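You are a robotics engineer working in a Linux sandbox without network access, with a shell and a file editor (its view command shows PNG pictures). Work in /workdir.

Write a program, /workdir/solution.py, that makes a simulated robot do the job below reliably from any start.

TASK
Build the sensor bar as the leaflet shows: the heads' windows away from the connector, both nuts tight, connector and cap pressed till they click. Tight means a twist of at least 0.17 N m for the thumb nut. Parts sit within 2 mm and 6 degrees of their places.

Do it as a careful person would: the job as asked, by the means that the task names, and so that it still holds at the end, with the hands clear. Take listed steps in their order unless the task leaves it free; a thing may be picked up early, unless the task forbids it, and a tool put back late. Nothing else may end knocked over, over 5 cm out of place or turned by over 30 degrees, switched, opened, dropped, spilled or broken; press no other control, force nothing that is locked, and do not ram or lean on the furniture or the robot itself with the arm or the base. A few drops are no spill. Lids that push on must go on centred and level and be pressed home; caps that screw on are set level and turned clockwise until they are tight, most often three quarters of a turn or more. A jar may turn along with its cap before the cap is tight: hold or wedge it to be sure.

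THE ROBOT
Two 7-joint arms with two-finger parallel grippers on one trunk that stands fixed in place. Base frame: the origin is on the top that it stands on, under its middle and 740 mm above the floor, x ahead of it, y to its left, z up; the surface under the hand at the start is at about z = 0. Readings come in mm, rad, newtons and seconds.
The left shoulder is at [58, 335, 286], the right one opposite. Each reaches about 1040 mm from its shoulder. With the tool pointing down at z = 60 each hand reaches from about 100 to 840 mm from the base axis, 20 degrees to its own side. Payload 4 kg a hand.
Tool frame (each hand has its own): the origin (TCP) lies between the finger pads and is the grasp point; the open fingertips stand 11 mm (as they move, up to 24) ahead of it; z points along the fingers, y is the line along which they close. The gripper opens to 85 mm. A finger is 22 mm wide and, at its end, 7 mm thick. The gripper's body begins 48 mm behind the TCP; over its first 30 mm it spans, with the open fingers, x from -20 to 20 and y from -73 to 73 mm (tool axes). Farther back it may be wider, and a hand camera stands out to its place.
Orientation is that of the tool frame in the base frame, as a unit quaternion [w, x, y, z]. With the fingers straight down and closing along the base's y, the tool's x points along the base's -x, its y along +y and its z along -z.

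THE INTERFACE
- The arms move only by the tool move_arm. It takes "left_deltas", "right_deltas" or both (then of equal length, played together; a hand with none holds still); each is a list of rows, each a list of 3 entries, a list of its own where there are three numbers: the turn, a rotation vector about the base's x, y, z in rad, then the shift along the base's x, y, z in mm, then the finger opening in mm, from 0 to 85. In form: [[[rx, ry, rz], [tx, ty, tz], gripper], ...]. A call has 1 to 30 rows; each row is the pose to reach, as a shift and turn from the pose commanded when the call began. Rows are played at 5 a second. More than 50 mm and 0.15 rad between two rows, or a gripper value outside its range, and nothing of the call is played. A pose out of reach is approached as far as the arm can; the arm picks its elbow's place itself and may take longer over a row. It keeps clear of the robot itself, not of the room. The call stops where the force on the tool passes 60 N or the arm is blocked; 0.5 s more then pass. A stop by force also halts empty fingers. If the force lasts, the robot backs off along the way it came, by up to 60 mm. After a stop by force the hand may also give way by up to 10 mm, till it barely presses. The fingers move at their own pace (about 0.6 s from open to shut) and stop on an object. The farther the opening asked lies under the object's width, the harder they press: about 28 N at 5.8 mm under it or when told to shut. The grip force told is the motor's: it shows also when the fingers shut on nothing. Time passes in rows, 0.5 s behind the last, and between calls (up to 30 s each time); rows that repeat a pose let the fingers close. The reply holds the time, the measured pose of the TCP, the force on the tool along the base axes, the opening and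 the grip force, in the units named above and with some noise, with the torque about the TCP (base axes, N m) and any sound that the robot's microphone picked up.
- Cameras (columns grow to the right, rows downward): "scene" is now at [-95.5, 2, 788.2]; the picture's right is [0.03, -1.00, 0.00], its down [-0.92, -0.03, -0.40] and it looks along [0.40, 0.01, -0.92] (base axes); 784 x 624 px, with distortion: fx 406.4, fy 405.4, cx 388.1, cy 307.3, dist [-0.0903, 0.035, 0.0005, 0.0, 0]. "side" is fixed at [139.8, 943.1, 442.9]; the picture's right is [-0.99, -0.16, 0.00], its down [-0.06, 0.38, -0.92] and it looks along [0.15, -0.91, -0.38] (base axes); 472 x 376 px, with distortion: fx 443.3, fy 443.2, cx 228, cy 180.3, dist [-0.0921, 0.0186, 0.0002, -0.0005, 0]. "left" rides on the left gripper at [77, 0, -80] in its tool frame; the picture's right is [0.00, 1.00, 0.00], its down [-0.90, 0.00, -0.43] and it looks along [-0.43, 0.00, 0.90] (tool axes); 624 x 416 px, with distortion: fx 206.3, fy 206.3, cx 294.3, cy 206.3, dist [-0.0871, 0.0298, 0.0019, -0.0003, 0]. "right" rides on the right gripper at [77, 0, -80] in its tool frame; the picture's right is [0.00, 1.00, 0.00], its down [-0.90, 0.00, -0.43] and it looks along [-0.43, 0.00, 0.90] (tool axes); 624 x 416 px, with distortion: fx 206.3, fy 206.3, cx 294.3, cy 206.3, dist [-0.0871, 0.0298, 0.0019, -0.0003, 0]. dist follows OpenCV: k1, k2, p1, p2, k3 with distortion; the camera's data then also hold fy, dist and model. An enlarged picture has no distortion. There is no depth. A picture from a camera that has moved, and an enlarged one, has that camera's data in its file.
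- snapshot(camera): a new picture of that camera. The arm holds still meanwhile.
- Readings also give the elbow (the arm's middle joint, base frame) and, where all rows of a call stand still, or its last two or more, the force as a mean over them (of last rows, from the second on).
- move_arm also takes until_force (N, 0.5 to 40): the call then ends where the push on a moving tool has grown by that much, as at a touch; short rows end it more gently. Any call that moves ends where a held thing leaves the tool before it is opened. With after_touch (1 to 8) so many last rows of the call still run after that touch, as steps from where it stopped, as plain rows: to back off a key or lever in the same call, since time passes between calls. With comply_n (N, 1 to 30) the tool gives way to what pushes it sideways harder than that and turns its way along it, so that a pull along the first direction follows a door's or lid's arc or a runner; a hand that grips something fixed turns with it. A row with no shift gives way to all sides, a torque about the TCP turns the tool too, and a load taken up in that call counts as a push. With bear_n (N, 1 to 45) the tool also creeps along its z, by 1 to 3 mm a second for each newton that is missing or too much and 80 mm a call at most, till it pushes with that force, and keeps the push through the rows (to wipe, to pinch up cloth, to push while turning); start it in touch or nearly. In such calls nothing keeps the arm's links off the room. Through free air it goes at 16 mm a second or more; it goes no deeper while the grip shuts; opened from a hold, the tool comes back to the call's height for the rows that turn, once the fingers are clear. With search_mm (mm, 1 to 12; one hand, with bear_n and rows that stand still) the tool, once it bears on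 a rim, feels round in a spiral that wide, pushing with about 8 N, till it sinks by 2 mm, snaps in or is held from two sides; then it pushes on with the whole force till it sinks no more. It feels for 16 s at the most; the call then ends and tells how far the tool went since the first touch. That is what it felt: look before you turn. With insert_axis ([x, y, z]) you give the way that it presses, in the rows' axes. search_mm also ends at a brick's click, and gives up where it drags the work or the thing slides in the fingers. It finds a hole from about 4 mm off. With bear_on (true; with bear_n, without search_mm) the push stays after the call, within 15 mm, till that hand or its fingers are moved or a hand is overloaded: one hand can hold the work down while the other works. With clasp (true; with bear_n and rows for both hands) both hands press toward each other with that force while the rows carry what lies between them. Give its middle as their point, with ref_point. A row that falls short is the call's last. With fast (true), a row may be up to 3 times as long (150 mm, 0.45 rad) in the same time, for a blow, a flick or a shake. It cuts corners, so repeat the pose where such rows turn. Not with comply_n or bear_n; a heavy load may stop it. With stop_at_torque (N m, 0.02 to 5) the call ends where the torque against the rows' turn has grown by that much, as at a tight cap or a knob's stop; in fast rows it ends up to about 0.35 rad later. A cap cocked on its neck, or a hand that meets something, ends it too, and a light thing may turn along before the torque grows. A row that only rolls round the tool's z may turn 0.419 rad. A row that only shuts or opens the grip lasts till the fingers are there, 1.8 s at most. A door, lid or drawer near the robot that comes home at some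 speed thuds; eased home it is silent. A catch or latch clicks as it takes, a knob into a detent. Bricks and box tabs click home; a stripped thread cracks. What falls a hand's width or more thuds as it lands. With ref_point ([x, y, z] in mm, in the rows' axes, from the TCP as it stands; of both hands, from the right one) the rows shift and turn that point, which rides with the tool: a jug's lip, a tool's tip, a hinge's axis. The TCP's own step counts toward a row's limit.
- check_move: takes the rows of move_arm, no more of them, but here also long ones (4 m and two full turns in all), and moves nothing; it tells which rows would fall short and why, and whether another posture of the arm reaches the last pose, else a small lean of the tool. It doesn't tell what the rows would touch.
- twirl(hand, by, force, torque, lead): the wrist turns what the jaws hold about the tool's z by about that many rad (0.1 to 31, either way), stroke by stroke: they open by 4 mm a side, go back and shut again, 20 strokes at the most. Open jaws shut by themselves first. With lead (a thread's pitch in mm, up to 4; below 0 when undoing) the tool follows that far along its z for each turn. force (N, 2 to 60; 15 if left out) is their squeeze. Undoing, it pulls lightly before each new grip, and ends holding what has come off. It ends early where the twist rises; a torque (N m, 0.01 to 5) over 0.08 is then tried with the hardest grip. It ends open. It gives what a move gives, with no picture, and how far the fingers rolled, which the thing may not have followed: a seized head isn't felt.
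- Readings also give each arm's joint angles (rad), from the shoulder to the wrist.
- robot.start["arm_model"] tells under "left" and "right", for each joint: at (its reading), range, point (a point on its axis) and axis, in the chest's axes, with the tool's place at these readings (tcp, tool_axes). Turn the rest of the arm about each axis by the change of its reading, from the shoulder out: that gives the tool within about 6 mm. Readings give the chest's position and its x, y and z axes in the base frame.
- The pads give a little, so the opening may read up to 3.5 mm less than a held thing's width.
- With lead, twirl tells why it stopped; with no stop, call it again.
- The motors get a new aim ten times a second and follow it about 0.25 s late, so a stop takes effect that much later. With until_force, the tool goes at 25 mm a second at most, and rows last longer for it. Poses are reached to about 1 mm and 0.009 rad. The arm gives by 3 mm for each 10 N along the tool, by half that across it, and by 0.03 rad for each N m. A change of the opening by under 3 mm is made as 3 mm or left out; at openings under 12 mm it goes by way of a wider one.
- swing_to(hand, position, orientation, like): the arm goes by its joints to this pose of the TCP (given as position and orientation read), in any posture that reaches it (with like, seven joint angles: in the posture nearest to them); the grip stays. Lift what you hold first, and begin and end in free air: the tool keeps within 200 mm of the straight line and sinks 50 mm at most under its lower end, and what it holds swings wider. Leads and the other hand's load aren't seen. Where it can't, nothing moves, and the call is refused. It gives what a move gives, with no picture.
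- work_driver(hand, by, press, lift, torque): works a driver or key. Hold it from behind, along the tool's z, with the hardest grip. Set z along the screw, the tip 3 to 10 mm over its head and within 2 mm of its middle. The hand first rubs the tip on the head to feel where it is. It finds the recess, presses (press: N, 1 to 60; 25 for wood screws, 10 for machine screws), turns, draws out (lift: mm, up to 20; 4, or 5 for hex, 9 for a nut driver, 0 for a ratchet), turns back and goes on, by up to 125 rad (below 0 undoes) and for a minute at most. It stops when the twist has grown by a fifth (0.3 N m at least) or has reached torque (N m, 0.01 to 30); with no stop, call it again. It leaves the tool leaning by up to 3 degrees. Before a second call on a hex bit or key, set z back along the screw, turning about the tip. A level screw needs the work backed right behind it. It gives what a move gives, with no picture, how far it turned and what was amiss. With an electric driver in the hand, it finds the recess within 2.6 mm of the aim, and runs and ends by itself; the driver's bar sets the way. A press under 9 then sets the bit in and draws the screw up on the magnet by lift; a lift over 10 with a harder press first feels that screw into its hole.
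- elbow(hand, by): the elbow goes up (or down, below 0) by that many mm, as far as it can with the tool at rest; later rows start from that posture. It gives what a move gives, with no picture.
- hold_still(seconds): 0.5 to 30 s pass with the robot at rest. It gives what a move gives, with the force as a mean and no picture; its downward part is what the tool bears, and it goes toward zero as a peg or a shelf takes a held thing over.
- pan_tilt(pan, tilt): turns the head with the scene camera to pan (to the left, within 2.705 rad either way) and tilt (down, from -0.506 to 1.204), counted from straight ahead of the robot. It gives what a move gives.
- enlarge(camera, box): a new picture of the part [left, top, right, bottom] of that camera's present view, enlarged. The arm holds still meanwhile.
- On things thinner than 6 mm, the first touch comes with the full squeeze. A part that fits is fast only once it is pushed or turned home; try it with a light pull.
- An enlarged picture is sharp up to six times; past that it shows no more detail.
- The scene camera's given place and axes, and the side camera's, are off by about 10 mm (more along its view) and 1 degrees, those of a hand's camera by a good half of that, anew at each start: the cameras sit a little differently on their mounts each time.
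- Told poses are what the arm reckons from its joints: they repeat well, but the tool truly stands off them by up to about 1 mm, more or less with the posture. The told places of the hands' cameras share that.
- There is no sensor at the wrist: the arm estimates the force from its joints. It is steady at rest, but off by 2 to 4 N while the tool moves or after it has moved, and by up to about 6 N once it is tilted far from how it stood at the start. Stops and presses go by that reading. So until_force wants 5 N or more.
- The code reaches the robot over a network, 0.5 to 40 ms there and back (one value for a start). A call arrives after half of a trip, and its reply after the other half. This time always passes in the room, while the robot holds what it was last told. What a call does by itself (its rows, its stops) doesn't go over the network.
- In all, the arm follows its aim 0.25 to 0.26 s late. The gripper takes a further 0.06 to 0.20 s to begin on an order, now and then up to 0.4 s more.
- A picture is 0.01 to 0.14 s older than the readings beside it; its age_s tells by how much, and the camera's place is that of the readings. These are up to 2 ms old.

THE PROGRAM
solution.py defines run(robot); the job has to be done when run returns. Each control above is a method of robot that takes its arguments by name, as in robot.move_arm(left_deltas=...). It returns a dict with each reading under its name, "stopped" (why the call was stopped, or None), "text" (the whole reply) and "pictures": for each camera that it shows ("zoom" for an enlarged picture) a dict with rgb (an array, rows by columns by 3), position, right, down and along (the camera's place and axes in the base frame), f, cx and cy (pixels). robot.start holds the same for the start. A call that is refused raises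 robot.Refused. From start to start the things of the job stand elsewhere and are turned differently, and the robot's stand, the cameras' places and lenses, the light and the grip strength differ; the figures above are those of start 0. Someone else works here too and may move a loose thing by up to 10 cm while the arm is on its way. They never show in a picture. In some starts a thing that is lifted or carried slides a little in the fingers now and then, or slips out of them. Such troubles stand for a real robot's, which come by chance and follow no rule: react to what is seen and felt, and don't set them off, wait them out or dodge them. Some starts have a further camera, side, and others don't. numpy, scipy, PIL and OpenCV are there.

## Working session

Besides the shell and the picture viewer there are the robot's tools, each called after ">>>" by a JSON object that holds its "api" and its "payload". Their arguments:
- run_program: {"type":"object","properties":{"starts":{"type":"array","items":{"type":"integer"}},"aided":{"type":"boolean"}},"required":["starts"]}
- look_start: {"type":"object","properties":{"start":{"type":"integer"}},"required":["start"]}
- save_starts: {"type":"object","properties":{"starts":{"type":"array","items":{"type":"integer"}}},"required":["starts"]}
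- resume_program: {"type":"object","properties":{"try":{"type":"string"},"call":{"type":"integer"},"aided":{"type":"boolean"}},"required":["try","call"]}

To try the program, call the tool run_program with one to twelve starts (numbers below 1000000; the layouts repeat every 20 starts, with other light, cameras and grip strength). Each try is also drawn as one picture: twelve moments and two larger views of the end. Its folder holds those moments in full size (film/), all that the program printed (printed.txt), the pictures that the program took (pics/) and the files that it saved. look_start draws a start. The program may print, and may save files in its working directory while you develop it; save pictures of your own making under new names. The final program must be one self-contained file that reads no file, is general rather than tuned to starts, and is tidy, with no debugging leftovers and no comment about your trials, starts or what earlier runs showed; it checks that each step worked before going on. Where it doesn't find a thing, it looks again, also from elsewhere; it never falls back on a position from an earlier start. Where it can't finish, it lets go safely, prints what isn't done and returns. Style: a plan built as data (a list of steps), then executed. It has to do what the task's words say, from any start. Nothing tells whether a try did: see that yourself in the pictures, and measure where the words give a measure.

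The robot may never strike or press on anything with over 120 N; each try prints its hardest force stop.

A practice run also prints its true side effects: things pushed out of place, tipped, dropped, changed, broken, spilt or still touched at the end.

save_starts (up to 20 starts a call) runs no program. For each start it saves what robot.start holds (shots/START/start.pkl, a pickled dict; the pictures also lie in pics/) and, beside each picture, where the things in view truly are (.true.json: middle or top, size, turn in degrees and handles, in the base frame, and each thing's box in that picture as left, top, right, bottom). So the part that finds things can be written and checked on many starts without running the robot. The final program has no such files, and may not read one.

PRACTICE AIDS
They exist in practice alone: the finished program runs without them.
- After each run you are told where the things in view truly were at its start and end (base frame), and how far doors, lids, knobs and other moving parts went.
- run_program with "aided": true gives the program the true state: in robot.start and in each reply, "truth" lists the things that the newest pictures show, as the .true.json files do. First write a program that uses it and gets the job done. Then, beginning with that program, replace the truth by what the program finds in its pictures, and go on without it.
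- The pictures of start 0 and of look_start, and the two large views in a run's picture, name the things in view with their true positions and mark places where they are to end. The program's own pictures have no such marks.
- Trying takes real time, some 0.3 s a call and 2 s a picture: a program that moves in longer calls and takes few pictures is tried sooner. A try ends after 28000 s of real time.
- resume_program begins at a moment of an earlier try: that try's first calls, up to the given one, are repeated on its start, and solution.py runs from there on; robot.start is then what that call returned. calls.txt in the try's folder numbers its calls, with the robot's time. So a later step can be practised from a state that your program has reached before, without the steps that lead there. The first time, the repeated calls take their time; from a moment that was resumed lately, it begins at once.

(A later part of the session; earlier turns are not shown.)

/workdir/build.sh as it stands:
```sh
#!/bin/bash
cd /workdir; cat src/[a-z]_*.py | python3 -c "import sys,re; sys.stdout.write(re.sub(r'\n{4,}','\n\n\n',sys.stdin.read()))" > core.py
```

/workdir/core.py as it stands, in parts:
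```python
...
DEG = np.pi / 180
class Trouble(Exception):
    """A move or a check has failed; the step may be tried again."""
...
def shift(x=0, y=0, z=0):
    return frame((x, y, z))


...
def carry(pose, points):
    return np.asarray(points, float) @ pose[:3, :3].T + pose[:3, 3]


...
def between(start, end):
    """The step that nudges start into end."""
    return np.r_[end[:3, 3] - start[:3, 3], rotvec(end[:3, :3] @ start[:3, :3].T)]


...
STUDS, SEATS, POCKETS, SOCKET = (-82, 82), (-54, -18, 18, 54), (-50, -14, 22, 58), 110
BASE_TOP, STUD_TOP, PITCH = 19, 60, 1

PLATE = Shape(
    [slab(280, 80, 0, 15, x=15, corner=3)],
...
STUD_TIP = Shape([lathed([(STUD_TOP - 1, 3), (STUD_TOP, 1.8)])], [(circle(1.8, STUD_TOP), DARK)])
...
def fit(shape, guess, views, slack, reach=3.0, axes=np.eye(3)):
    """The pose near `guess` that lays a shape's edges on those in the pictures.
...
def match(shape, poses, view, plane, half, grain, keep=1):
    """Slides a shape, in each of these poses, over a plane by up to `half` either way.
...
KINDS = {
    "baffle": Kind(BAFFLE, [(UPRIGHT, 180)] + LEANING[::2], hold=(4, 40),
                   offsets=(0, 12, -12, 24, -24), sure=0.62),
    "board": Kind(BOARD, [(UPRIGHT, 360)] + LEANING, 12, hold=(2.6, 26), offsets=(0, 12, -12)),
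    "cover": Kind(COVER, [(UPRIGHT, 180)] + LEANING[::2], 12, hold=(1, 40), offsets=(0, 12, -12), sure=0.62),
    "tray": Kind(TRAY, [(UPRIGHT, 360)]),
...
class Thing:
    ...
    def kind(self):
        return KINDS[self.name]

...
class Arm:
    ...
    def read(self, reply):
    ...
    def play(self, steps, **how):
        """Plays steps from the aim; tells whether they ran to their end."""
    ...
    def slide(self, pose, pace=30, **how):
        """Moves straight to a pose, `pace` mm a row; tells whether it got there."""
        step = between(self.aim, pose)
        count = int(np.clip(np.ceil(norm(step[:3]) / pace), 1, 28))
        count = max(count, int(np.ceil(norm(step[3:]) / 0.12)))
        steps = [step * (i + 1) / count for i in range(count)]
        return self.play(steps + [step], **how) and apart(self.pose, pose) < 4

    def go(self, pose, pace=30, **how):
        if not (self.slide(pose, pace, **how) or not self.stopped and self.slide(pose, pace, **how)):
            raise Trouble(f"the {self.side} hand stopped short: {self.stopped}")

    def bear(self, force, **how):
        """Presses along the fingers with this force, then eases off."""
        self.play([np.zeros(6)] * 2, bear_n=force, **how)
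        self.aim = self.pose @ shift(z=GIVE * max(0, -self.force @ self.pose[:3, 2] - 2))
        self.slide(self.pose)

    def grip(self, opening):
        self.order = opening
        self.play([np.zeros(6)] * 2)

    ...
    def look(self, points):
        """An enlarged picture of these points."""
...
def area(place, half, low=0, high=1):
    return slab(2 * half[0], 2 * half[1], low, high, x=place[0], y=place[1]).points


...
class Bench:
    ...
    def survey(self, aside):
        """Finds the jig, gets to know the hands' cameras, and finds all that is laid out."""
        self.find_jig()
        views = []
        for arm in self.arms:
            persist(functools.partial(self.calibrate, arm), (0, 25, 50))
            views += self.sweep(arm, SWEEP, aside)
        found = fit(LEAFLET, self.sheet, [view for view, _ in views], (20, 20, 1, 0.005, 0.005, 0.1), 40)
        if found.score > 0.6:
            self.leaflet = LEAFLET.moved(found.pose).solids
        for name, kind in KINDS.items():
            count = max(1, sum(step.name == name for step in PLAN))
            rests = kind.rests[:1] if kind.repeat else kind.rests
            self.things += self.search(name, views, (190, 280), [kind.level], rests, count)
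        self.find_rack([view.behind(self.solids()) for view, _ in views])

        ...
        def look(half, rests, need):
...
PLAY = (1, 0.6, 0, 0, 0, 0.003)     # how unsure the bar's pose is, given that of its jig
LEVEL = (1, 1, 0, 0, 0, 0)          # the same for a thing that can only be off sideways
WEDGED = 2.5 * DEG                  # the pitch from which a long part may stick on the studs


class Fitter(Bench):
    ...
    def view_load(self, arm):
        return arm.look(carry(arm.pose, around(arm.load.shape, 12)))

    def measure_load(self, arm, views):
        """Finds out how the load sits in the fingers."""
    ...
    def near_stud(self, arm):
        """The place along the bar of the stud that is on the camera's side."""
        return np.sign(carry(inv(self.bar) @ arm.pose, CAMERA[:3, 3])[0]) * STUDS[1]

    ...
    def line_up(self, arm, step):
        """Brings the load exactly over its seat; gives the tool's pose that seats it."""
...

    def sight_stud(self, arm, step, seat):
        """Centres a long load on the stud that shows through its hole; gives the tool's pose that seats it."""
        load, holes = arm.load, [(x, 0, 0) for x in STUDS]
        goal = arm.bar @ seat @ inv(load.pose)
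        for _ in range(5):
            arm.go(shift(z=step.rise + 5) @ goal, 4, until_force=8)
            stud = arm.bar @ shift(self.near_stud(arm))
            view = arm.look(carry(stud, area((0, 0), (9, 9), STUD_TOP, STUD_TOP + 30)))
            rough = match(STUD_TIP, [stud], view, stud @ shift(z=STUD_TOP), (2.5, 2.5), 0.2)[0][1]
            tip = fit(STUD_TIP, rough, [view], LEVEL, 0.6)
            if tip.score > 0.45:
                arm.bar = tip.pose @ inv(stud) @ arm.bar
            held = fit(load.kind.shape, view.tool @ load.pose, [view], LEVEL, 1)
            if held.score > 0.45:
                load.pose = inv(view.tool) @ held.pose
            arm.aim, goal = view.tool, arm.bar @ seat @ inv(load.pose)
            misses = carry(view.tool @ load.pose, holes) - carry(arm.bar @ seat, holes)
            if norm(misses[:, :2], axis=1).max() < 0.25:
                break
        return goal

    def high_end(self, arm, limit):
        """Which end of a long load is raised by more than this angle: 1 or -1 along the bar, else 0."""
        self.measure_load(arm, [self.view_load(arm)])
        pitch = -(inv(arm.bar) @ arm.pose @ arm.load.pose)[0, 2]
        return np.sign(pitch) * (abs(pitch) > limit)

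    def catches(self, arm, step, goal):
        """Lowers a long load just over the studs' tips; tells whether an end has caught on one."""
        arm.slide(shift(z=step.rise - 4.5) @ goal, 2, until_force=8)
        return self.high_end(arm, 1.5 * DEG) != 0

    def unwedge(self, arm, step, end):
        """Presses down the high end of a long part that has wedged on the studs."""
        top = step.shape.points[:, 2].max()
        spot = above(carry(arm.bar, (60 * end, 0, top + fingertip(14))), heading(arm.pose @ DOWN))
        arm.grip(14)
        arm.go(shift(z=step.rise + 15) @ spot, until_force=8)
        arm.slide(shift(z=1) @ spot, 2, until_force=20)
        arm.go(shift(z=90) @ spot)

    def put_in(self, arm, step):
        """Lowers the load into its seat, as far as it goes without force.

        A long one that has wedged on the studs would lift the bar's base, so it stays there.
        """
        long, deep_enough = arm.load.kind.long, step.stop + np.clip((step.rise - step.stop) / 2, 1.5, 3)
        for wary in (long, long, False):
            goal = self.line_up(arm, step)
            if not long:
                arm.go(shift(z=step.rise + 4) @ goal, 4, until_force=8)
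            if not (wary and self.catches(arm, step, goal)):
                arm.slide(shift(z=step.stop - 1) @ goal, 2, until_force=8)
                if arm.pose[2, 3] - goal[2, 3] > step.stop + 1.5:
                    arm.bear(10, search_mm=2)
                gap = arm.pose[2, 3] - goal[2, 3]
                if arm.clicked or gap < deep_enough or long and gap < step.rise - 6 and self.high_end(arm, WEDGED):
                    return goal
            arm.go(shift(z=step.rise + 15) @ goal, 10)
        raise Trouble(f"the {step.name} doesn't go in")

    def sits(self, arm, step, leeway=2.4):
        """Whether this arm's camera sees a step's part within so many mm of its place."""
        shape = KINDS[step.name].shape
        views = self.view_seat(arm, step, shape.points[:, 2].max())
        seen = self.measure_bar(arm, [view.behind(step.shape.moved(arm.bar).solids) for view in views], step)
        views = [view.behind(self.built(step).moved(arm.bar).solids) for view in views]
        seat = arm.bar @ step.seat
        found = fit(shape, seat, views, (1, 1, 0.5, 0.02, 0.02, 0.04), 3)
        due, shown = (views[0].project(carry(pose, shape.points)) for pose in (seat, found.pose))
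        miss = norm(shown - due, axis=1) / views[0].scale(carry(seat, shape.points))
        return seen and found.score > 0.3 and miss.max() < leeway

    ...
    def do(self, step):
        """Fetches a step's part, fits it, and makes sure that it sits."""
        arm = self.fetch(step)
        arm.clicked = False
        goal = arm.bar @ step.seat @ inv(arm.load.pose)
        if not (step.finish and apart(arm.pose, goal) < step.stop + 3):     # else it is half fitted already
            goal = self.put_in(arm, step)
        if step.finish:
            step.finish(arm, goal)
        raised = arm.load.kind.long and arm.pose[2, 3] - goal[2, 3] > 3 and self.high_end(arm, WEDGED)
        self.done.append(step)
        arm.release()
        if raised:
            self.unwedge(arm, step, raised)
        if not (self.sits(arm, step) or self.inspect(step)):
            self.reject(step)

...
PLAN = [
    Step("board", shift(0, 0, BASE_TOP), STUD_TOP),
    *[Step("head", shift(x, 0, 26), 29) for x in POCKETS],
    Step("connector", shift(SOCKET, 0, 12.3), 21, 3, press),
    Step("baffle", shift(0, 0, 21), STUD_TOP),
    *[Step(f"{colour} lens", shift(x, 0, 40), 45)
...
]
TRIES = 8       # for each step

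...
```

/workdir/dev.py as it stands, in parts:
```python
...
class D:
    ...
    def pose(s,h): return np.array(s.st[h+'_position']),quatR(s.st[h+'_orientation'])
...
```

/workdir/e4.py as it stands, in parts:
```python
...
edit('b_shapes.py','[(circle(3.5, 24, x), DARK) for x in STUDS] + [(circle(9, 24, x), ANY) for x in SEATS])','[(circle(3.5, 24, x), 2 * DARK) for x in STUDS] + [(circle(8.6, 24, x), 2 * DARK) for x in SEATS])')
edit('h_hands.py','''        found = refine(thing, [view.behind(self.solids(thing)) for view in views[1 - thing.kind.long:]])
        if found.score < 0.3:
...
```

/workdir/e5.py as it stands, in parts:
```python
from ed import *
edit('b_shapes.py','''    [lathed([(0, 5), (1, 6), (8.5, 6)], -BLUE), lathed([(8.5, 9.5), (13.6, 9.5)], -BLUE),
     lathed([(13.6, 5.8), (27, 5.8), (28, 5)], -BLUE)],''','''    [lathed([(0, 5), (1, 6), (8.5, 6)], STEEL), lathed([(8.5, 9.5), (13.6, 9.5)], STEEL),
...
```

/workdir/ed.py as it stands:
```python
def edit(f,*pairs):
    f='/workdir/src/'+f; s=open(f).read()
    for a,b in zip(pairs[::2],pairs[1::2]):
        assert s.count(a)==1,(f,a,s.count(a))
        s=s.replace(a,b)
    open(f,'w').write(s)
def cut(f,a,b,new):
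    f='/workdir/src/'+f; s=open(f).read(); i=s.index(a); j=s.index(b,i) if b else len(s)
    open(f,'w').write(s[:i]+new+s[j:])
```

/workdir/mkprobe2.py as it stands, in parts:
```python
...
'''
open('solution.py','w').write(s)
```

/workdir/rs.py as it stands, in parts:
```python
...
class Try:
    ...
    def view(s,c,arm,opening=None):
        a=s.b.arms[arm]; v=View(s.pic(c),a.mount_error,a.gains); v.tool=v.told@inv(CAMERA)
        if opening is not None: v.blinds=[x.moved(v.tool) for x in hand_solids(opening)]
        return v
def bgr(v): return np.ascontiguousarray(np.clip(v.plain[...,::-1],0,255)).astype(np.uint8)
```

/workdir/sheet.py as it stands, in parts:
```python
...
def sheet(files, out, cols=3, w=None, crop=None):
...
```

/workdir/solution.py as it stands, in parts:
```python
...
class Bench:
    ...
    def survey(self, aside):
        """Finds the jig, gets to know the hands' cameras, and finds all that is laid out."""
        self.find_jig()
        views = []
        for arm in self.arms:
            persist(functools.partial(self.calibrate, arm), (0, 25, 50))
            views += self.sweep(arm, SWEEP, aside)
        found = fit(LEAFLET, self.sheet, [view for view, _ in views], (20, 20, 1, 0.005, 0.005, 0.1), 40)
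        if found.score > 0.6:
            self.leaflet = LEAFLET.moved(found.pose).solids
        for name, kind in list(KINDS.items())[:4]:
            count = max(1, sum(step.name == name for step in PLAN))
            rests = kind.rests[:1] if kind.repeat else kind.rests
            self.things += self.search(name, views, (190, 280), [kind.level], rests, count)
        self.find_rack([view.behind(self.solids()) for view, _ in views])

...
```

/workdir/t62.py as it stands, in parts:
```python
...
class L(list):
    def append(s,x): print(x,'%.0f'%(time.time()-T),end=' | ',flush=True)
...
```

```bash
cd /workdir; export OMP_NUM_THREADS=1 OPENBLAS_NUM_THREADS=1; awk '$1>=88 && $1<=125' runs/064_start919/calls.txt | awk '{printf "%s:%s:%s ", $1,$2,substr($4,1,2)}'; echo; awk '$1>=88' runs/064_start902/calls.txt | awk '{printf "%s:%s:%s ", $1,$2,substr($4,1,2)}'; cat > t89.py <<'E'
from rs import *
T=Try('064_start919'); b=T.b; ims=[]
for c in [c for c in T.f if 90<c<135][:12]:
    v=T.view(c,0,23); im=bgr(v); cv2.putText(im,str(c),(5,25),0,0.8,(0,0,255),2); ims.append(im)
sheet(ims,'v/s.png',4)
E
python t89.py
```

```text
88:215.8:mo 89:215.8:en 90:217.6:mo 91:217.6:en 92:220.4:mo 93:237.5:mo 94:238.4:mo 95:238.4:en 96:238.5:en 97:240.1:mo 98:241.7:mo 99:242.8:mo 100:244.1:mo 101:247.8:mo 102:252.3:mo 103:253.6:mo 104:253.6:en 105:253.7:en 106:255.1:sw 107:255.1:en 108:255.2:en 109:257.3:sw 110:257.3:en 111:257.4:en 112:258.7:mo 113:259.6:mo 114:261.5:sw 115:261.5:en 116:261.6:en 117:283.1:mo 118:284.6:sw 119:284.6:en 120:288.2:mo 121:288.2:en 122:289.7:mo 123:291.6:mo 124:292.9:mo 125:294.1:mo 
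88:217.3:mo 89:217.3:en 90:219.4:mo 91:219.4:en 92:221.7:mo 93:238.8:mo 94:239.8:mo 95:239.8:en 96:239.9:en 97:241.6:mo 98:242.9:mo 99:244.0:mo 100:245.3:mo 101:249.1:mo 102:253.5:mo 103:254.2:mo 104:255.8:mo 105:257.6:mo 106:258.7:mo 107:259.6:mo 108:263.9:sw 109:268.1:sw 
```

View /workdir/v/s.png

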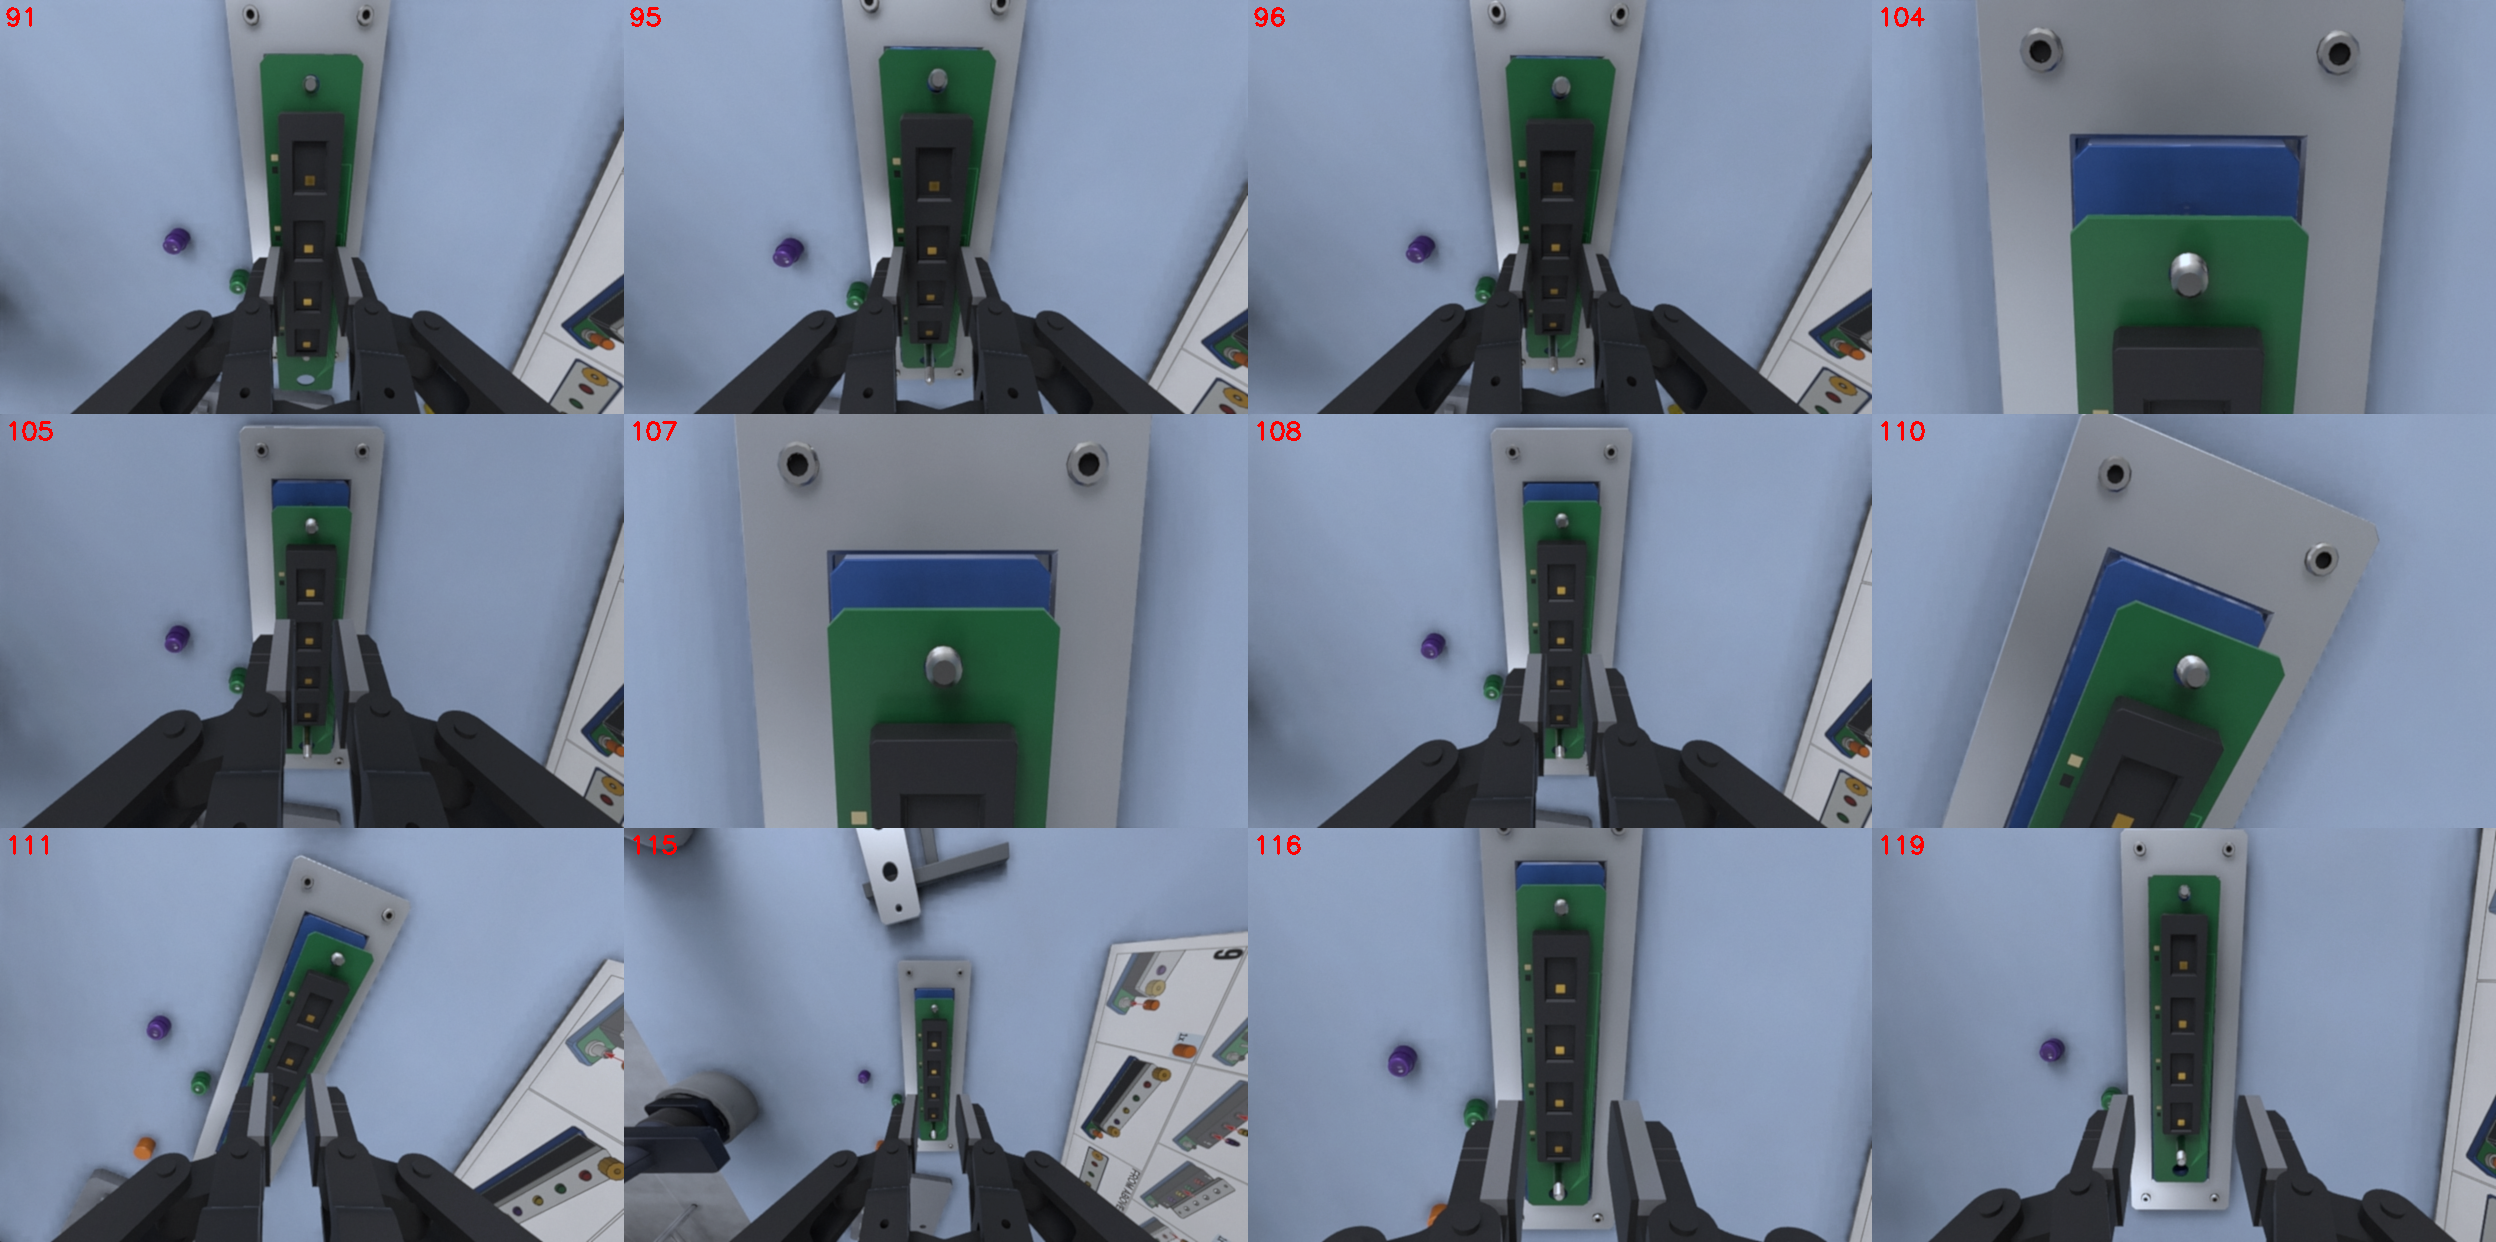

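```bash
cd /workdir; python - <<'E'
from ed import *
cut('h_hands.py','    def sight_stud(self','    def sits(self','''    def sight_stud(self, arm, step, seat):
        """Centres a long load on the stud that shows through its hole; gives the tool's pose that seats it."""
        load, stud = arm.load, arm.bar @ shift(self.near_stud(arm))
        arm.go(shift(z=step.rise + 5) @ arm.bar @ seat @ inv(load.pose), 4, until_force=8)
        view = arm.look(carry(stud, area((0, 0), (9, 9), STUD_TOP, STUD_TOP + 30)))
        rough = match(STUD_TIP, [stud], view, stud @ shift(z=STUD_TOP), (2.5, 2.5), 0.2)[0][1]
        tip = fit(STUD_TIP, rough, [view], SIDEWAYS, 0.6)
        if tip.score > 0.45:
            arm.bar = tip.pose @ inv(stud) @ arm.bar
        hole = fit(load.kind.shape, view.tool @ load.pose, [view], SIDEWAYS, 1)
        if hole.score > 0.45:
            load.pose = inv(view.tool) @ hole.pose
        return arm.bar @ seat @ inv(load.pose)

    def pass_ledge(self, arm, ledge):
        """Wiggles a long load down past a pose at which it may catch on a stud; tells whether both ends pass.

        It goes only a little way, since a load that has swung far in the fingers wedges on the studs.
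        """
        load = arm.load
        for _ in range(4):
            held = load.pose
            arm.go(shift(z=3) @ ledge @ inv(held), 3, until_force=12)
            arm.wiggle(shift(z=-5.5) @ ledge @ inv(held))
            self.measure_load(arm, [self.view_load(arm)])
            if carry(inv(ledge) @ arm.pose @ load.pose, [(x, 0, 0) for x in STUDS])[:, 2].max() < -2.5:
                load.pose = held
                return True
            arm.go(shift(z=3) @ arm.aim, 2)
        return False

    def put_in(self, arm, step):
        """Lowers the load into its seat, as far as it goes without force."""
        load, deep_enough = arm.load, step.stop + np.clip((step.rise - step.stop) / 2, 1.5, 3)
        for _ in range(3):
            seat = self.line_up(arm, step) @ load.pose
            if not load.kind.long:
                arm.go(shift(z=step.rise + 4) @ seat @ inv(load.pose), 4, until_force=8)
            ledges = [shift(z=height - step.seat[2, 3]) @ seat for height in LEDGES if load.kind.long]
            passed = all(self.pass_ledge(arm, ledge) for ledge in ledges)
            goal = seat @ inv(load.pose)
            if passed:
                arm.slide(shift(z=step.stop - 1) @ goal, 2, until_force=8)
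                if arm.pose[2, 3] - goal[2, 3] > step.stop + 1.5:
                    arm.bear(10, search_mm=2)
                if arm.clicked or arm.pose[2, 3] - goal[2, 3] < deep_enough:
                    return goal
            arm.go(shift(z=step.rise + 15) @ goal, 10)
        raise Trouble(f"the {step.name} doesn't go in")

''')
edit('h_hands.py',
'''        raised = arm.load.kind.long and arm.pose[2, 3] - goal[2, 3] > 3 and self.high_end(arm, WEDGED)
''','','''        if raised:
            self.unwedge(arm, step, raised)
''','',
'''LEVEL = (1, 1, 0, 0, 0, 0)          # the same for a thing that can only be off sideways
WEDGED = 2.5 * DEG                  # the pitch from which a long part may stick on the studs
''','''SIDEWAYS = (1, 1, 0, 0, 0, 0)       # the same for a thing whose height and turn are known
''')
edit('b_shapes.py','''BASE_TOP, STUD_TOP, PITCH = 19, 60, 1
''','''BASE_TOP, STUD_TOP, PITCH = 19, 60, 1
LEDGES = STUD_TOP, 51               # the heights at which a hole may catch on a stud: its tip, its thread's end
''')
edit('e_arm.py','''    def bear(self, force, **how):''','''    def wiggle(self, pose):
        """Creeps to a pose, swaying a little along the line of the grip."""
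        step, sway = between(self.aim, pose), np.r_[0.9 * self.aim[:3, 1], 0, 0, 0]
        self.play([step * row / 24 + sway * np.sin(row * np.pi / 2) for row in range(1, 25)], until_force=10)

    def bear(self, force, **how):''')
E
./build.sh; awk 'length>115' core.py; grep -n "def put_in" -A20 core.py | head -30; cat > mkprobe.py <<'E'
import sys
s=open('core.py').read()
def rep(a,b):
    global s
    assert a in s,a
    s=s.replace(a,b)
rep('''        if tip.score > 0.45:
''','''        print(" ",step.name,"tip %.2f"%tip.score, np.round(between(stud,tip.pose)[:2],1),end=" ")
        if tip.score > 0.45:
''')
rep('''            if carry(inv(ledge) @''','''            print("%.0f/%.0f"%tuple(carry(inv(ledge) @ arm.pose @ load.pose, [(x, 0, 0) for x in STUDS])[:, 2])+"S"*bool(arm.stopped),end=" ")
            if carry(inv(ledge) @''')
rep('''                if arm.pose[2, 3] - goal[2, 3] > step.stop + 1.5:
''','''                if load.kind.long or arm.pose[2, 3] - goal[2, 3] > step.stop + 1.5: print(step.name,"down %.1f"%(arm.pose[2, 3] - goal[2, 3]))
                if arm.pose[2, 3] - goal[2, 3] > step.stop + 1.5:
''')
if len(sys.argv)>1:
    rep('TRIES = 8 ','PLAN[:]=[PLAN[0],PLAN[6],PLAN[11]]\nTRIES = 2 '); rep('for name, kind in KINDS.items():','for name, kind in list(KINDS.items())[:4]:')
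open('solution.py','w').write(s)
E
python mkprobe.py 1; python -c "import solution"
```

```text
1796:    def put_in(self, arm, step):
1797-        """Lowers the load into its seat, as far as it goes without force."""
1798-        load, deep_enough = arm.load, step.stop + np.clip((step.rise - step.stop) / 2, 1.5, 3)
1799-        for _ in range(3):
1800-            seat = self.line_up(arm, step) @ load.pose
1801-            if not load.kind.long:
1802-                arm.go(shift(z=step.rise + 4) @ seat @ inv(load.pose), 4, until_force=8)
1803-            ledges = [shift(z=height - step.seat[2, 3]) @ seat for height in LEDGES if load.kind.long]
1804-            passed = all(self.pass_ledge(arm, ledge) for ledge in ledges)
1805-            goal = seat @ inv(load.pose)
1806-            if passed:
1807-                arm.slide(shift(z=step.stop - 1) @ goal, 2, until_force=8)
1808-                if arm.pose[2, 3] - goal[2, 3] > step.stop + 1.5:
1809-                    arm.bear(10, search_mm=2)
1810-                if arm.clicked or arm.pose[2, 3] - goal[2, 3] < deep_enough:
1811-                    return goal
1812-            arm.go(shift(z=step.rise + 15) @ goal, 10)
1813-        raise Trouble(f"the {step.name} doesn't go in")
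1814-
1815-    def sits(self, arm, step, leeway=2.4):
1816-        """Whether this arm's camera sees a step's part within so many mm of its place."""
```

>>> {"api": "run_program", "payload": {"starts": [902,914,919,917,900,908]}}

```text
start 902: the program ran to its end; ended at 410 s after 193 calls; force stops 0; side effects: none; picture: runs/066_start902/film.png
truly, at the start (base frame, mm): circuit board middle [348.0, 443.0, 17.0], turned -86.0 degrees; light baffle middle [465.0, 495.0, 12.0], turned 63.0 degrees; cover plate middle [267.0, 443.0, 16.0], turned -86.0 degrees; sensor head middle [210.0, -122.0, 24.0], turned -88.0 degrees; red lens middle [468.0, -248.0, 8.0], turned -103.0 degrees; sensor head middle [212.0, -172.0, 24.0], turned -88.0 degrees; green lens middle [386.0, 78.0, 8.0], turned 66.0 degrees; sensor head middle [214.0, -222.0, 24.0], turned -88.0 degrees; yellow lens middle [193.0, -33.0, 8.0], turned 11.0 degrees; sensor head middle [216.0, -272.0, 24.0], turned -88.0 degrees; purple lens middle [448.0, -137.0, 8.0], turned -39.0 degrees; thumb nut middle [399.0, -381.0, 7.0], turned 6.0 degrees; thumb nut middle [230.0, 80.0, 7.0], turned -129.0 degrees; round connector middle [152.0, 109.0, 10.0], turned 20.0 degrees; connector cap middle [187.0, -352.0, 7.0], turned -73.0 degrees; leaflet middle [623.0, 97.0, 133.0], turned -90.0 degrees
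truly, at the end (base frame, mm): circuit board middle [315.0, 100.0, 24.0], turned -90.0 degrees; light baffle middle [315.0, 115.0, 33.0], turned 90.0 degrees; cover plate middle [315.0, 115.0, 49.0], turned -90.0 degrees; sensor head middle [210.0, -122.0, 24.0], turned -88.0 degrees; red lens middle [468.0, -248.0, 8.0], turned -103.0 degrees; sensor head middle [212.0, -172.0, 24.0], turned -88.0 degrees; green lens middle [386.0, 78.0, 8.0], turned 66.0 degrees; sensor head middle [214.0, -222.0, 24.0], turned -88.0 degrees; yellow lens middle [193.0, -33.0, 8.0], turned 11.0 degrees; sensor head middle [216.0, -272.0, 24.0], turned -88.0 degrees; purple lens middle [448.0, -137.0, 8.0], turned -39.0 degrees; thumb nut middle [399.0, -381.0, 7.0], turned 6.0 degrees; thumb nut middle [230.0, 80.0, 7.0], turned -129.0 degrees; round connector middle [152.0, 109.0, 10.0], turned 20.0 degrees; connector cap middle [187.0, -352.0, 7.0], turned -73.0 degrees
  board tip 0.63 [0.1 0.2] -5/-5 -5/-5 board down 0.5
  baffle tip 0.70 [-0.3 -0.1] -5/-6 -5/-6 baffle down 1.5
  cover tip 0.63 [ 0.2 -0.4] -6/-6 -6/-5 cover down 0.6
The sensor bar is built.

start 914: the program ran to its end; ended at 390 s after 192 calls; force stops 0; side effects: none; picture: runs/066_start914/film.png
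truly, at the start (base frame, mm): circuit board middle [209.0, 182.0, 17.0], turned -81.0 degrees; light baffle middle [390.0, 253.0, 12.0], turned 56.0 degrees; cover plate middle [130.0, 173.0, 16.0], turned -81.0 degrees; sensor head middle [269.0, -257.0, 24.0], turned -90.0 degrees; red lens middle [207.0, -220.0, 8.0], turned 178.0 degrees; sensor head middle [270.0, -307.0, 24.0], turned -90.0 degrees; green lens middle [417.0, 35.0, 8.0], turned 39.0 degrees; sensor head middle [270.0, -357.0, 24.0], turned -90.0 degrees; yellow lens middle [176.0, -486.0, 8.0], turned 169.0 degrees; sensor head middle [270.0, -407.0, 24.0], turned -90.0 degrees; purple lens middle [448.0, -445.0, 8.0], turned -167.0 degrees; thumb nut middle [195.0, -22.0, 7.0], turned -109.0 degrees; thumb nut middle [403.0, -99.0, 7.0], turned -9.0 degrees; round connector middle [466.0, -345.0, 10.0], turned -67.0 degrees; connector cap middle [433.0, -486.0, 7.0], turned 172.0 degrees; leaflet middle [629.0, -79.0, 133.0], turned -81.0 degrees
truly, at the end (base frame, mm): circuit board middle [315.0, -49.0, 24.0], turned -90.0 degrees; light baffle middle [315.0, -34.0, 33.0], turned 90.0 degrees; cover plate middle [315.0, -34.0, 49.0], turned -90.0 degrees; sensor head middle [269.0, -257.0, 24.0], turned -90.0 degrees; red lens middle [207.0, -220.0, 8.0], turned 178.0 degrees; sensor head middle [270.0, -307.0, 24.0], turned -90.0 degrees; green lens middle [417.0, 35.0, 8.0], turned 39.0 degrees; sensor head middle [270.0, -357.0, 24.0], turned -90.0 degrees; yellow lens middle [176.0, -486.0, 8.0], turned 169.0 degrees; sensor head middle [270.0, -407.0, 24.0], turned -90.0 degrees; purple lens middle [448.0, -445.0, 8.0], turned -167.0 degrees; thumb nut middle [195.0, -22.0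, 7.0], turned -109.0 degrees; thumb nut middle [403.0, -99.0, 7.0], turned -9.0 degrees; round connector middle [466.0, -345.0, 10.0], turned -67.0 degrees; connector cap middle [433.0, -486.0, 7.0], turned 172.0 degrees
  board tip 0.68 [ 0.3 -0.7] -5/-5 -5/-5 board down 0.5
  baffle tip 0.76 [0.5 0.2] -8/-9 -8/-9 baffle down 2.8
  cover tip 0.62 [-0.1 -0.6] -4/-7 -4/-5 cover down 0.9
The sensor bar is built.

start 919: the program ran to its end; ended at 367 s after 178 calls; force stops 0; side effects: none; picture: runs/066_start919/film.png
truly, at the start (base frame, mm): circuit board middle [341.0, 329.0, 17.0], turned -77.0 degrees; light baffle middle [482.0, 440.0, 12.0], turned 69.0 degrees; cover plate middle [262.0, 316.0, 16.0], turned -77.0 degrees; sensor head middle [203.0, -174.0, 24.0], turned -103.0 degrees; red lens middle [224.0, -427.0, 8.0], turned 134.0 degrees; sensor head middle [192.0, -223.0, 24.0], turned -103.0 degrees; green lens middle [261.0, 5.0, 8.0], turned -144.0 degrees; sensor head middle [181.0, -272.0, 24.0], turned -103.0 degrees; yellow lens middle [467.0, -195.0, 8.0], turned -117.0 degrees; sensor head middle [170.0, -321.0, 24.0], turned -103.0 degrees; purple lens middle [218.0, 44.0, 8.0], turned 105.0 degrees; thumb nut middle [461.0, -147.0, 7.0], turned -121.0 degrees; thumb nut middle [265.0, -427.0, 7.0], turned -96.0 degrees; round connector middle [341.0, -457.0, 10.0], turned -76.0 degrees; connector cap middle [229.0, -87.0, 7.0], turned 84.0 degrees; leaflet middle [622.0, 6.0, 133.0], turned -85.0 degrees
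truly, at the end (base frame, mm): circuit board middle [315.0, 50.0, 24.0], turned -90.0 degrees; light baffle middle [315.0, 65.0, 33.0], turned 90.0 degrees; cover plate middle [315.0, 65.0, 49.0], turned -90.0 degrees; sensor head middle [203.0, -174.0, 24.0], turned -103.0 degrees; red lens middle [224.0, -427.0, 8.0], turned 134.0 degrees; sensor head middle [192.0, -223.0, 24.0], turned -103.0 degrees; green lens middle [261.0, 5.0, 8.0], turned -144.0 degrees; sensor head middle [181.0, -272.0, 24.0], turned -103.0 degrees; yellow lens middle [467.0, -195.0, 8.0], turned -117.0 degrees; sensor head middle [170.0, -321.0, 24.0], turned -103.0 degrees; purple lens middle [218.0, 44.0, 8.0], turned 105.0 degrees; thumb nut middle [461.0, -147.0, 7.0], turned -121.0 degrees; thumb nut middle [265.0, -427.0, 7.0], turned -96.0 degrees; round connector middle [341.0, -457.0, 10.0], turned -76.0 degrees; connector cap middle [229.0, -87.0, 7.0], turned 84.0 degrees
  board tip 0.66 [0.2 0.1] -6/-4 -5/-4 board down -0.0
  baffle tip 0.75 [-0.5  0.3] -6/-6 -6/-6 baffle down 0.9
  cover tip 0.67 [-0.5 -0.2] -6/-5 -6/-5 cover down 0.8
The sensor bar is built.

start 917: the program ran to its end; ended at 393 s after 192 calls; force stops 0; side effects: none; picture: runs/066_start917/film.png
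truly, at the start (base frame, mm): circuit board middle [279.0, 330.0, 17.0], turned -92.0 degrees; light baffle middle [534.0, 328.0, 12.0], turned -90.0 degrees; cover plate middle [200.0, 337.0, 16.0], turned -92.0 degrees; sensor head middle [268.0, -180.0, 24.0], turned -99.0 degrees; red lens middle [451.0, -362.0, 8.0], turned -35.0 degrees; sensor head middle [260.0, -229.0, 24.0], turned -99.0 degrees; green lens middle [380.0, 83.0, 8.0], turned -177.0 degrees; sensor head middle [252.0, -278.0, 24.0], turned -99.0 degrees; yellow lens middle [174.0, -380.0, 8.0], turned -84.0 degrees; sensor head middle [244.0, -328.0, 24.0], turned -99.0 degrees; purple lens middle [479.0, -303.0, 8.0], turned -130.0 degrees; thumb nut middle [395.0, 136.0, 7.0], turned 117.0 degrees; thumb nut middle [306.0, -425.0, 7.0], turned 47.0 degrees; round connector middle [220.0, -89.0, 10.0], turned -92.0 degrees; connector cap middle [390.0, -82.0, 7.0], turned 1.0 degrees; bar base middle [315.0, 50.0, 34.0], turned -90.0 degrees
truly, at the end (base frame, mm): circuit board middle [315.0, 50.0, 24.0], turned -90.0 degrees; light baffle middle [315.0, 65.0, 33.0], turned -90.0 degrees; cover plate middle [315.0, 65.0, 49.0], turned -90.0 degrees; sensor head middle [268.0, -180.0, 24.0], turned -99.0 degrees; red lens middle [451.0, -362.0, 8.0], turned -35.0 degrees; sensor head middle [260.0, -229.0, 24.0], turned -99.0 degrees; green lens middle [380.0, 83.0, 8.0], turned -177.0 degrees; sensor head middle [252.0, -278.0, 24.0], turned -99.0 degrees; yellow lens middle [174.0, -380.0, 8.0], turned -84.0 degrees; sensor head middle [244.0, -328.0, 24.0], turned -99.0 degrees; purple lens middle [479.0, -303.0, 8.0], turned -130.0 degrees; thumb nut middle [395.0, 136.0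, 7.0], turned 117.0 degrees; thumb nut middle [306.0, -425.0, 7.0], turned 47.0 degrees; round connector middle [220.0, -89.0, 10.0], turned -92.0 degrees; connector cap middle [390.0, -82.0, 7.0], turned 1.0 degrees
  board tip 0.44 [0.5 0.3] -5/-5 -6/-6 board down 0.6
  baffle tip 0.68 [-0.1 -0.7] -5/-6 -5/-6 baffle down 0.6
  cover tip 0.60 [ 0.3 -0. ] -6/-5 -5/-5 cover down 0.5
The sensor bar is built.

start 900: the program ran to its end; ended at 407 s after 206 calls; force stops 0; side effects: none; picture: runs/066_start900/film.png
truly, at the start (base frame, mm): circuit board middle [286.0, 346.0, 17.0], turned -65.0 degrees; light baffle middle [516.0, 384.0, 12.0], turned -63.0 degrees; cover plate middle [212.0, 317.0, 16.0], turned -65.0 degrees; sensor head middle [195.0, -126.0, 24.0], turned -103.0 degrees; red lens middle [459.0, -377.0, 8.0], turned -130.0 degrees; sensor head middle [184.0, -174.0, 24.0], turned -103.0 degrees; green lens middle [176.0, -27.0, 8.0], turned 98.0 degrees; sensor head middle [172.0, -223.0, 24.0], turned -103.0 degrees; yellow lens middle [466.0, -155.0, 8.0], turned 59.0 degrees; sensor head middle [161.0, -272.0, 24.0], turned -103.0 degrees; purple lens middle [437.0, -4.0, 8.0], turned -10.0 degrees; thumb nut middle [209.0, 19.0, 7.0], turned -9.0 degrees; thumb nut middle [423.0, -73.0, 7.0], turned 135.0 degrees; round connector middle [110.0, -402.0, 10.0], turned 4.0 degrees; connector cap middle [367.0, -49.0, 7.0], turned 179.0 degrees; leaflet middle [611.0, -48.0, 133.0], turned -94.0 degrees
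truly, at the end (base frame, mm): circuit board middle [315.0, 50.0, 24.0], turned -90.0 degrees; light baffle middle [315.0, 65.0, 33.0], turned -90.0 degrees; cover plate middle [316.0, 65.0, 49.0], turned -90.0 degrees; sensor head middle [195.0, -126.0, 24.0], turned -103.0 degrees; red lens middle [459.0, -377.0, 8.0], turned -130.0 degrees; sensor head middle [184.0, -174.0, 24.0], turned -103.0 degrees; green lens middle [176.0, -27.0, 8.0], turned 98.0 degrees; sensor head middle [172.0, -223.0, 24.0], turned -103.0 degrees; yellow lens middle [466.0, -155.0, 8.0], turned 59.0 degrees; sensor head middle [161.0, -272.0, 24.0], turned -103.0 degrees; purple lens middle [437.0, -4.0, 8.0], turned -10.0 degrees; thumb nut middle [209.0, 19.0, 7.0], turned -9.0 degrees; thumb nut middle [423.0, -73.0, 7.0], turned 135.0 degrees; round connector middle [110.0, -402.0, 10.0], turned 4.0 degrees; connector cap middle [367.0, -49.0, 7.0], turned 179.0 degrees
  board tip 0.61 [0.5 0.5] -7/-5 -1/-1S -6/-6 board down -0.9
  baffle tip 0.89 [0.2 0.3] -5/-6 -5/-6 baffle down 0.3
  cover tip 0.62 [ 0.1 -0. ] -6/-6 -5/-5 cover down 0.7
The sensor bar is built.

start 908: the program ran to its end; ended at 392 s after 190 calls; force stops 0; side effects: none; picture: runs/066_start908/film.png
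truly, at the start (base frame, mm): circuit board middle [294.0, 276.0, 17.0], turned -111.0 degrees; light baffle middle [463.0, 169.0, 12.0], turned 154.0 degrees; cover plate middle [220.0, 309.0, 16.0], turned -111.0 degrees; sensor head middle [250.0, -314.0, 24.0], turned -88.0 degrees; red lens middle [222.0, -232.0, 8.0], turned -137.0 degrees; sensor head middle [252.0, -364.0, 24.0], turned -88.0 degrees; green lens middle [462.0, -136.0, 8.0], turned 31.0 degrees; sensor head middle [254.0, -414.0, 24.0], turned -88.0 degrees; yellow lens middle [185.0, -471.0, 8.0], turned 24.0 degrees; sensor head middle [256.0, -464.0, 24.0], turned -88.0 degrees; purple lens middle [389.0, -182.0, 8.0], turned -67.0 degrees; thumb nut middle [167.0, -47.0, 7.0], turned 38.0 degrees; thumb nut middle [436.0, -476.0, 7.0], turned 84.0 degrees; round connector middle [188.0, -147.0, 10.0], turned 167.0 degrees; connector cap middle [442.0, -356.0, 7.0], turned 75.0 degrees; leaflet middle [622.0, -149.0, 133.0], turned -99.0 degrees
truly, at the end (base frame, mm): circuit board middle [315.0, -51.0, 24.0], turned -90.0 degrees; light baffle middle [315.0, -36.0, 33.0], turned -90.0 degrees; cover plate middle [315.0, -35.0, 49.0], turned 90.0 degrees; sensor head middle [250.0, -314.0, 24.0], turned -88.0 degrees; red lens middle [222.0, -232.0, 8.0], turned -137.0 degrees; sensor head middle [252.0, -364.0, 24.0], turned -88.0 degrees; green lens middle [462.0, -136.0, 8.0], turned 31.0 degrees; sensor head middle [254.0, -414.0, 24.0], turned -88.0 degrees; yellow lens middle [185.0, -471.0, 8.0], turned 24.0 degrees; sensor head middle [256.0, -464.0, 24.0], turned -88.0 degrees; purple lens middle [389.0, -182.0, 8.0], turned -67.0 degrees; thumb nut middle [167.0,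 -47.0, 7.0], turned 38.0 degrees; thumb nut middle [436.0, -476.0, 7.0], turned 84.0 degrees; round connector middle [188.0, -147.0, 10.0], turned 167.0 degrees; connector cap middle [442.0, -356.0, 7.0], turned 75.0 degrees
  board tip 0.64 [ 0.4 -0.3] -6/-5 -0/1S 0/1S -6/-5 board down 0.6
  baffle tip 0.66 [-0.   0.4] -6/-6 -6/-6 baffle down 1.0
  cover tip 0.62 [ 0.1 -0. ] -4/-5 -5/-5 cover down 0.7
The sensor bar is built.
```

```bash
cd /workdir; ./build.sh; cp core.py solution.py; cp core.py v/solution_067.py; wc core.py; awk 'length>115' core.py | wc -l; python -c "import ast;ast.parse(open('solution.py').read())"; python -m pyflakes solution.py 2>&1 | head
```

```text
 1982 12001 95695 core.py
0
python3.13: No module named pyflakes
```

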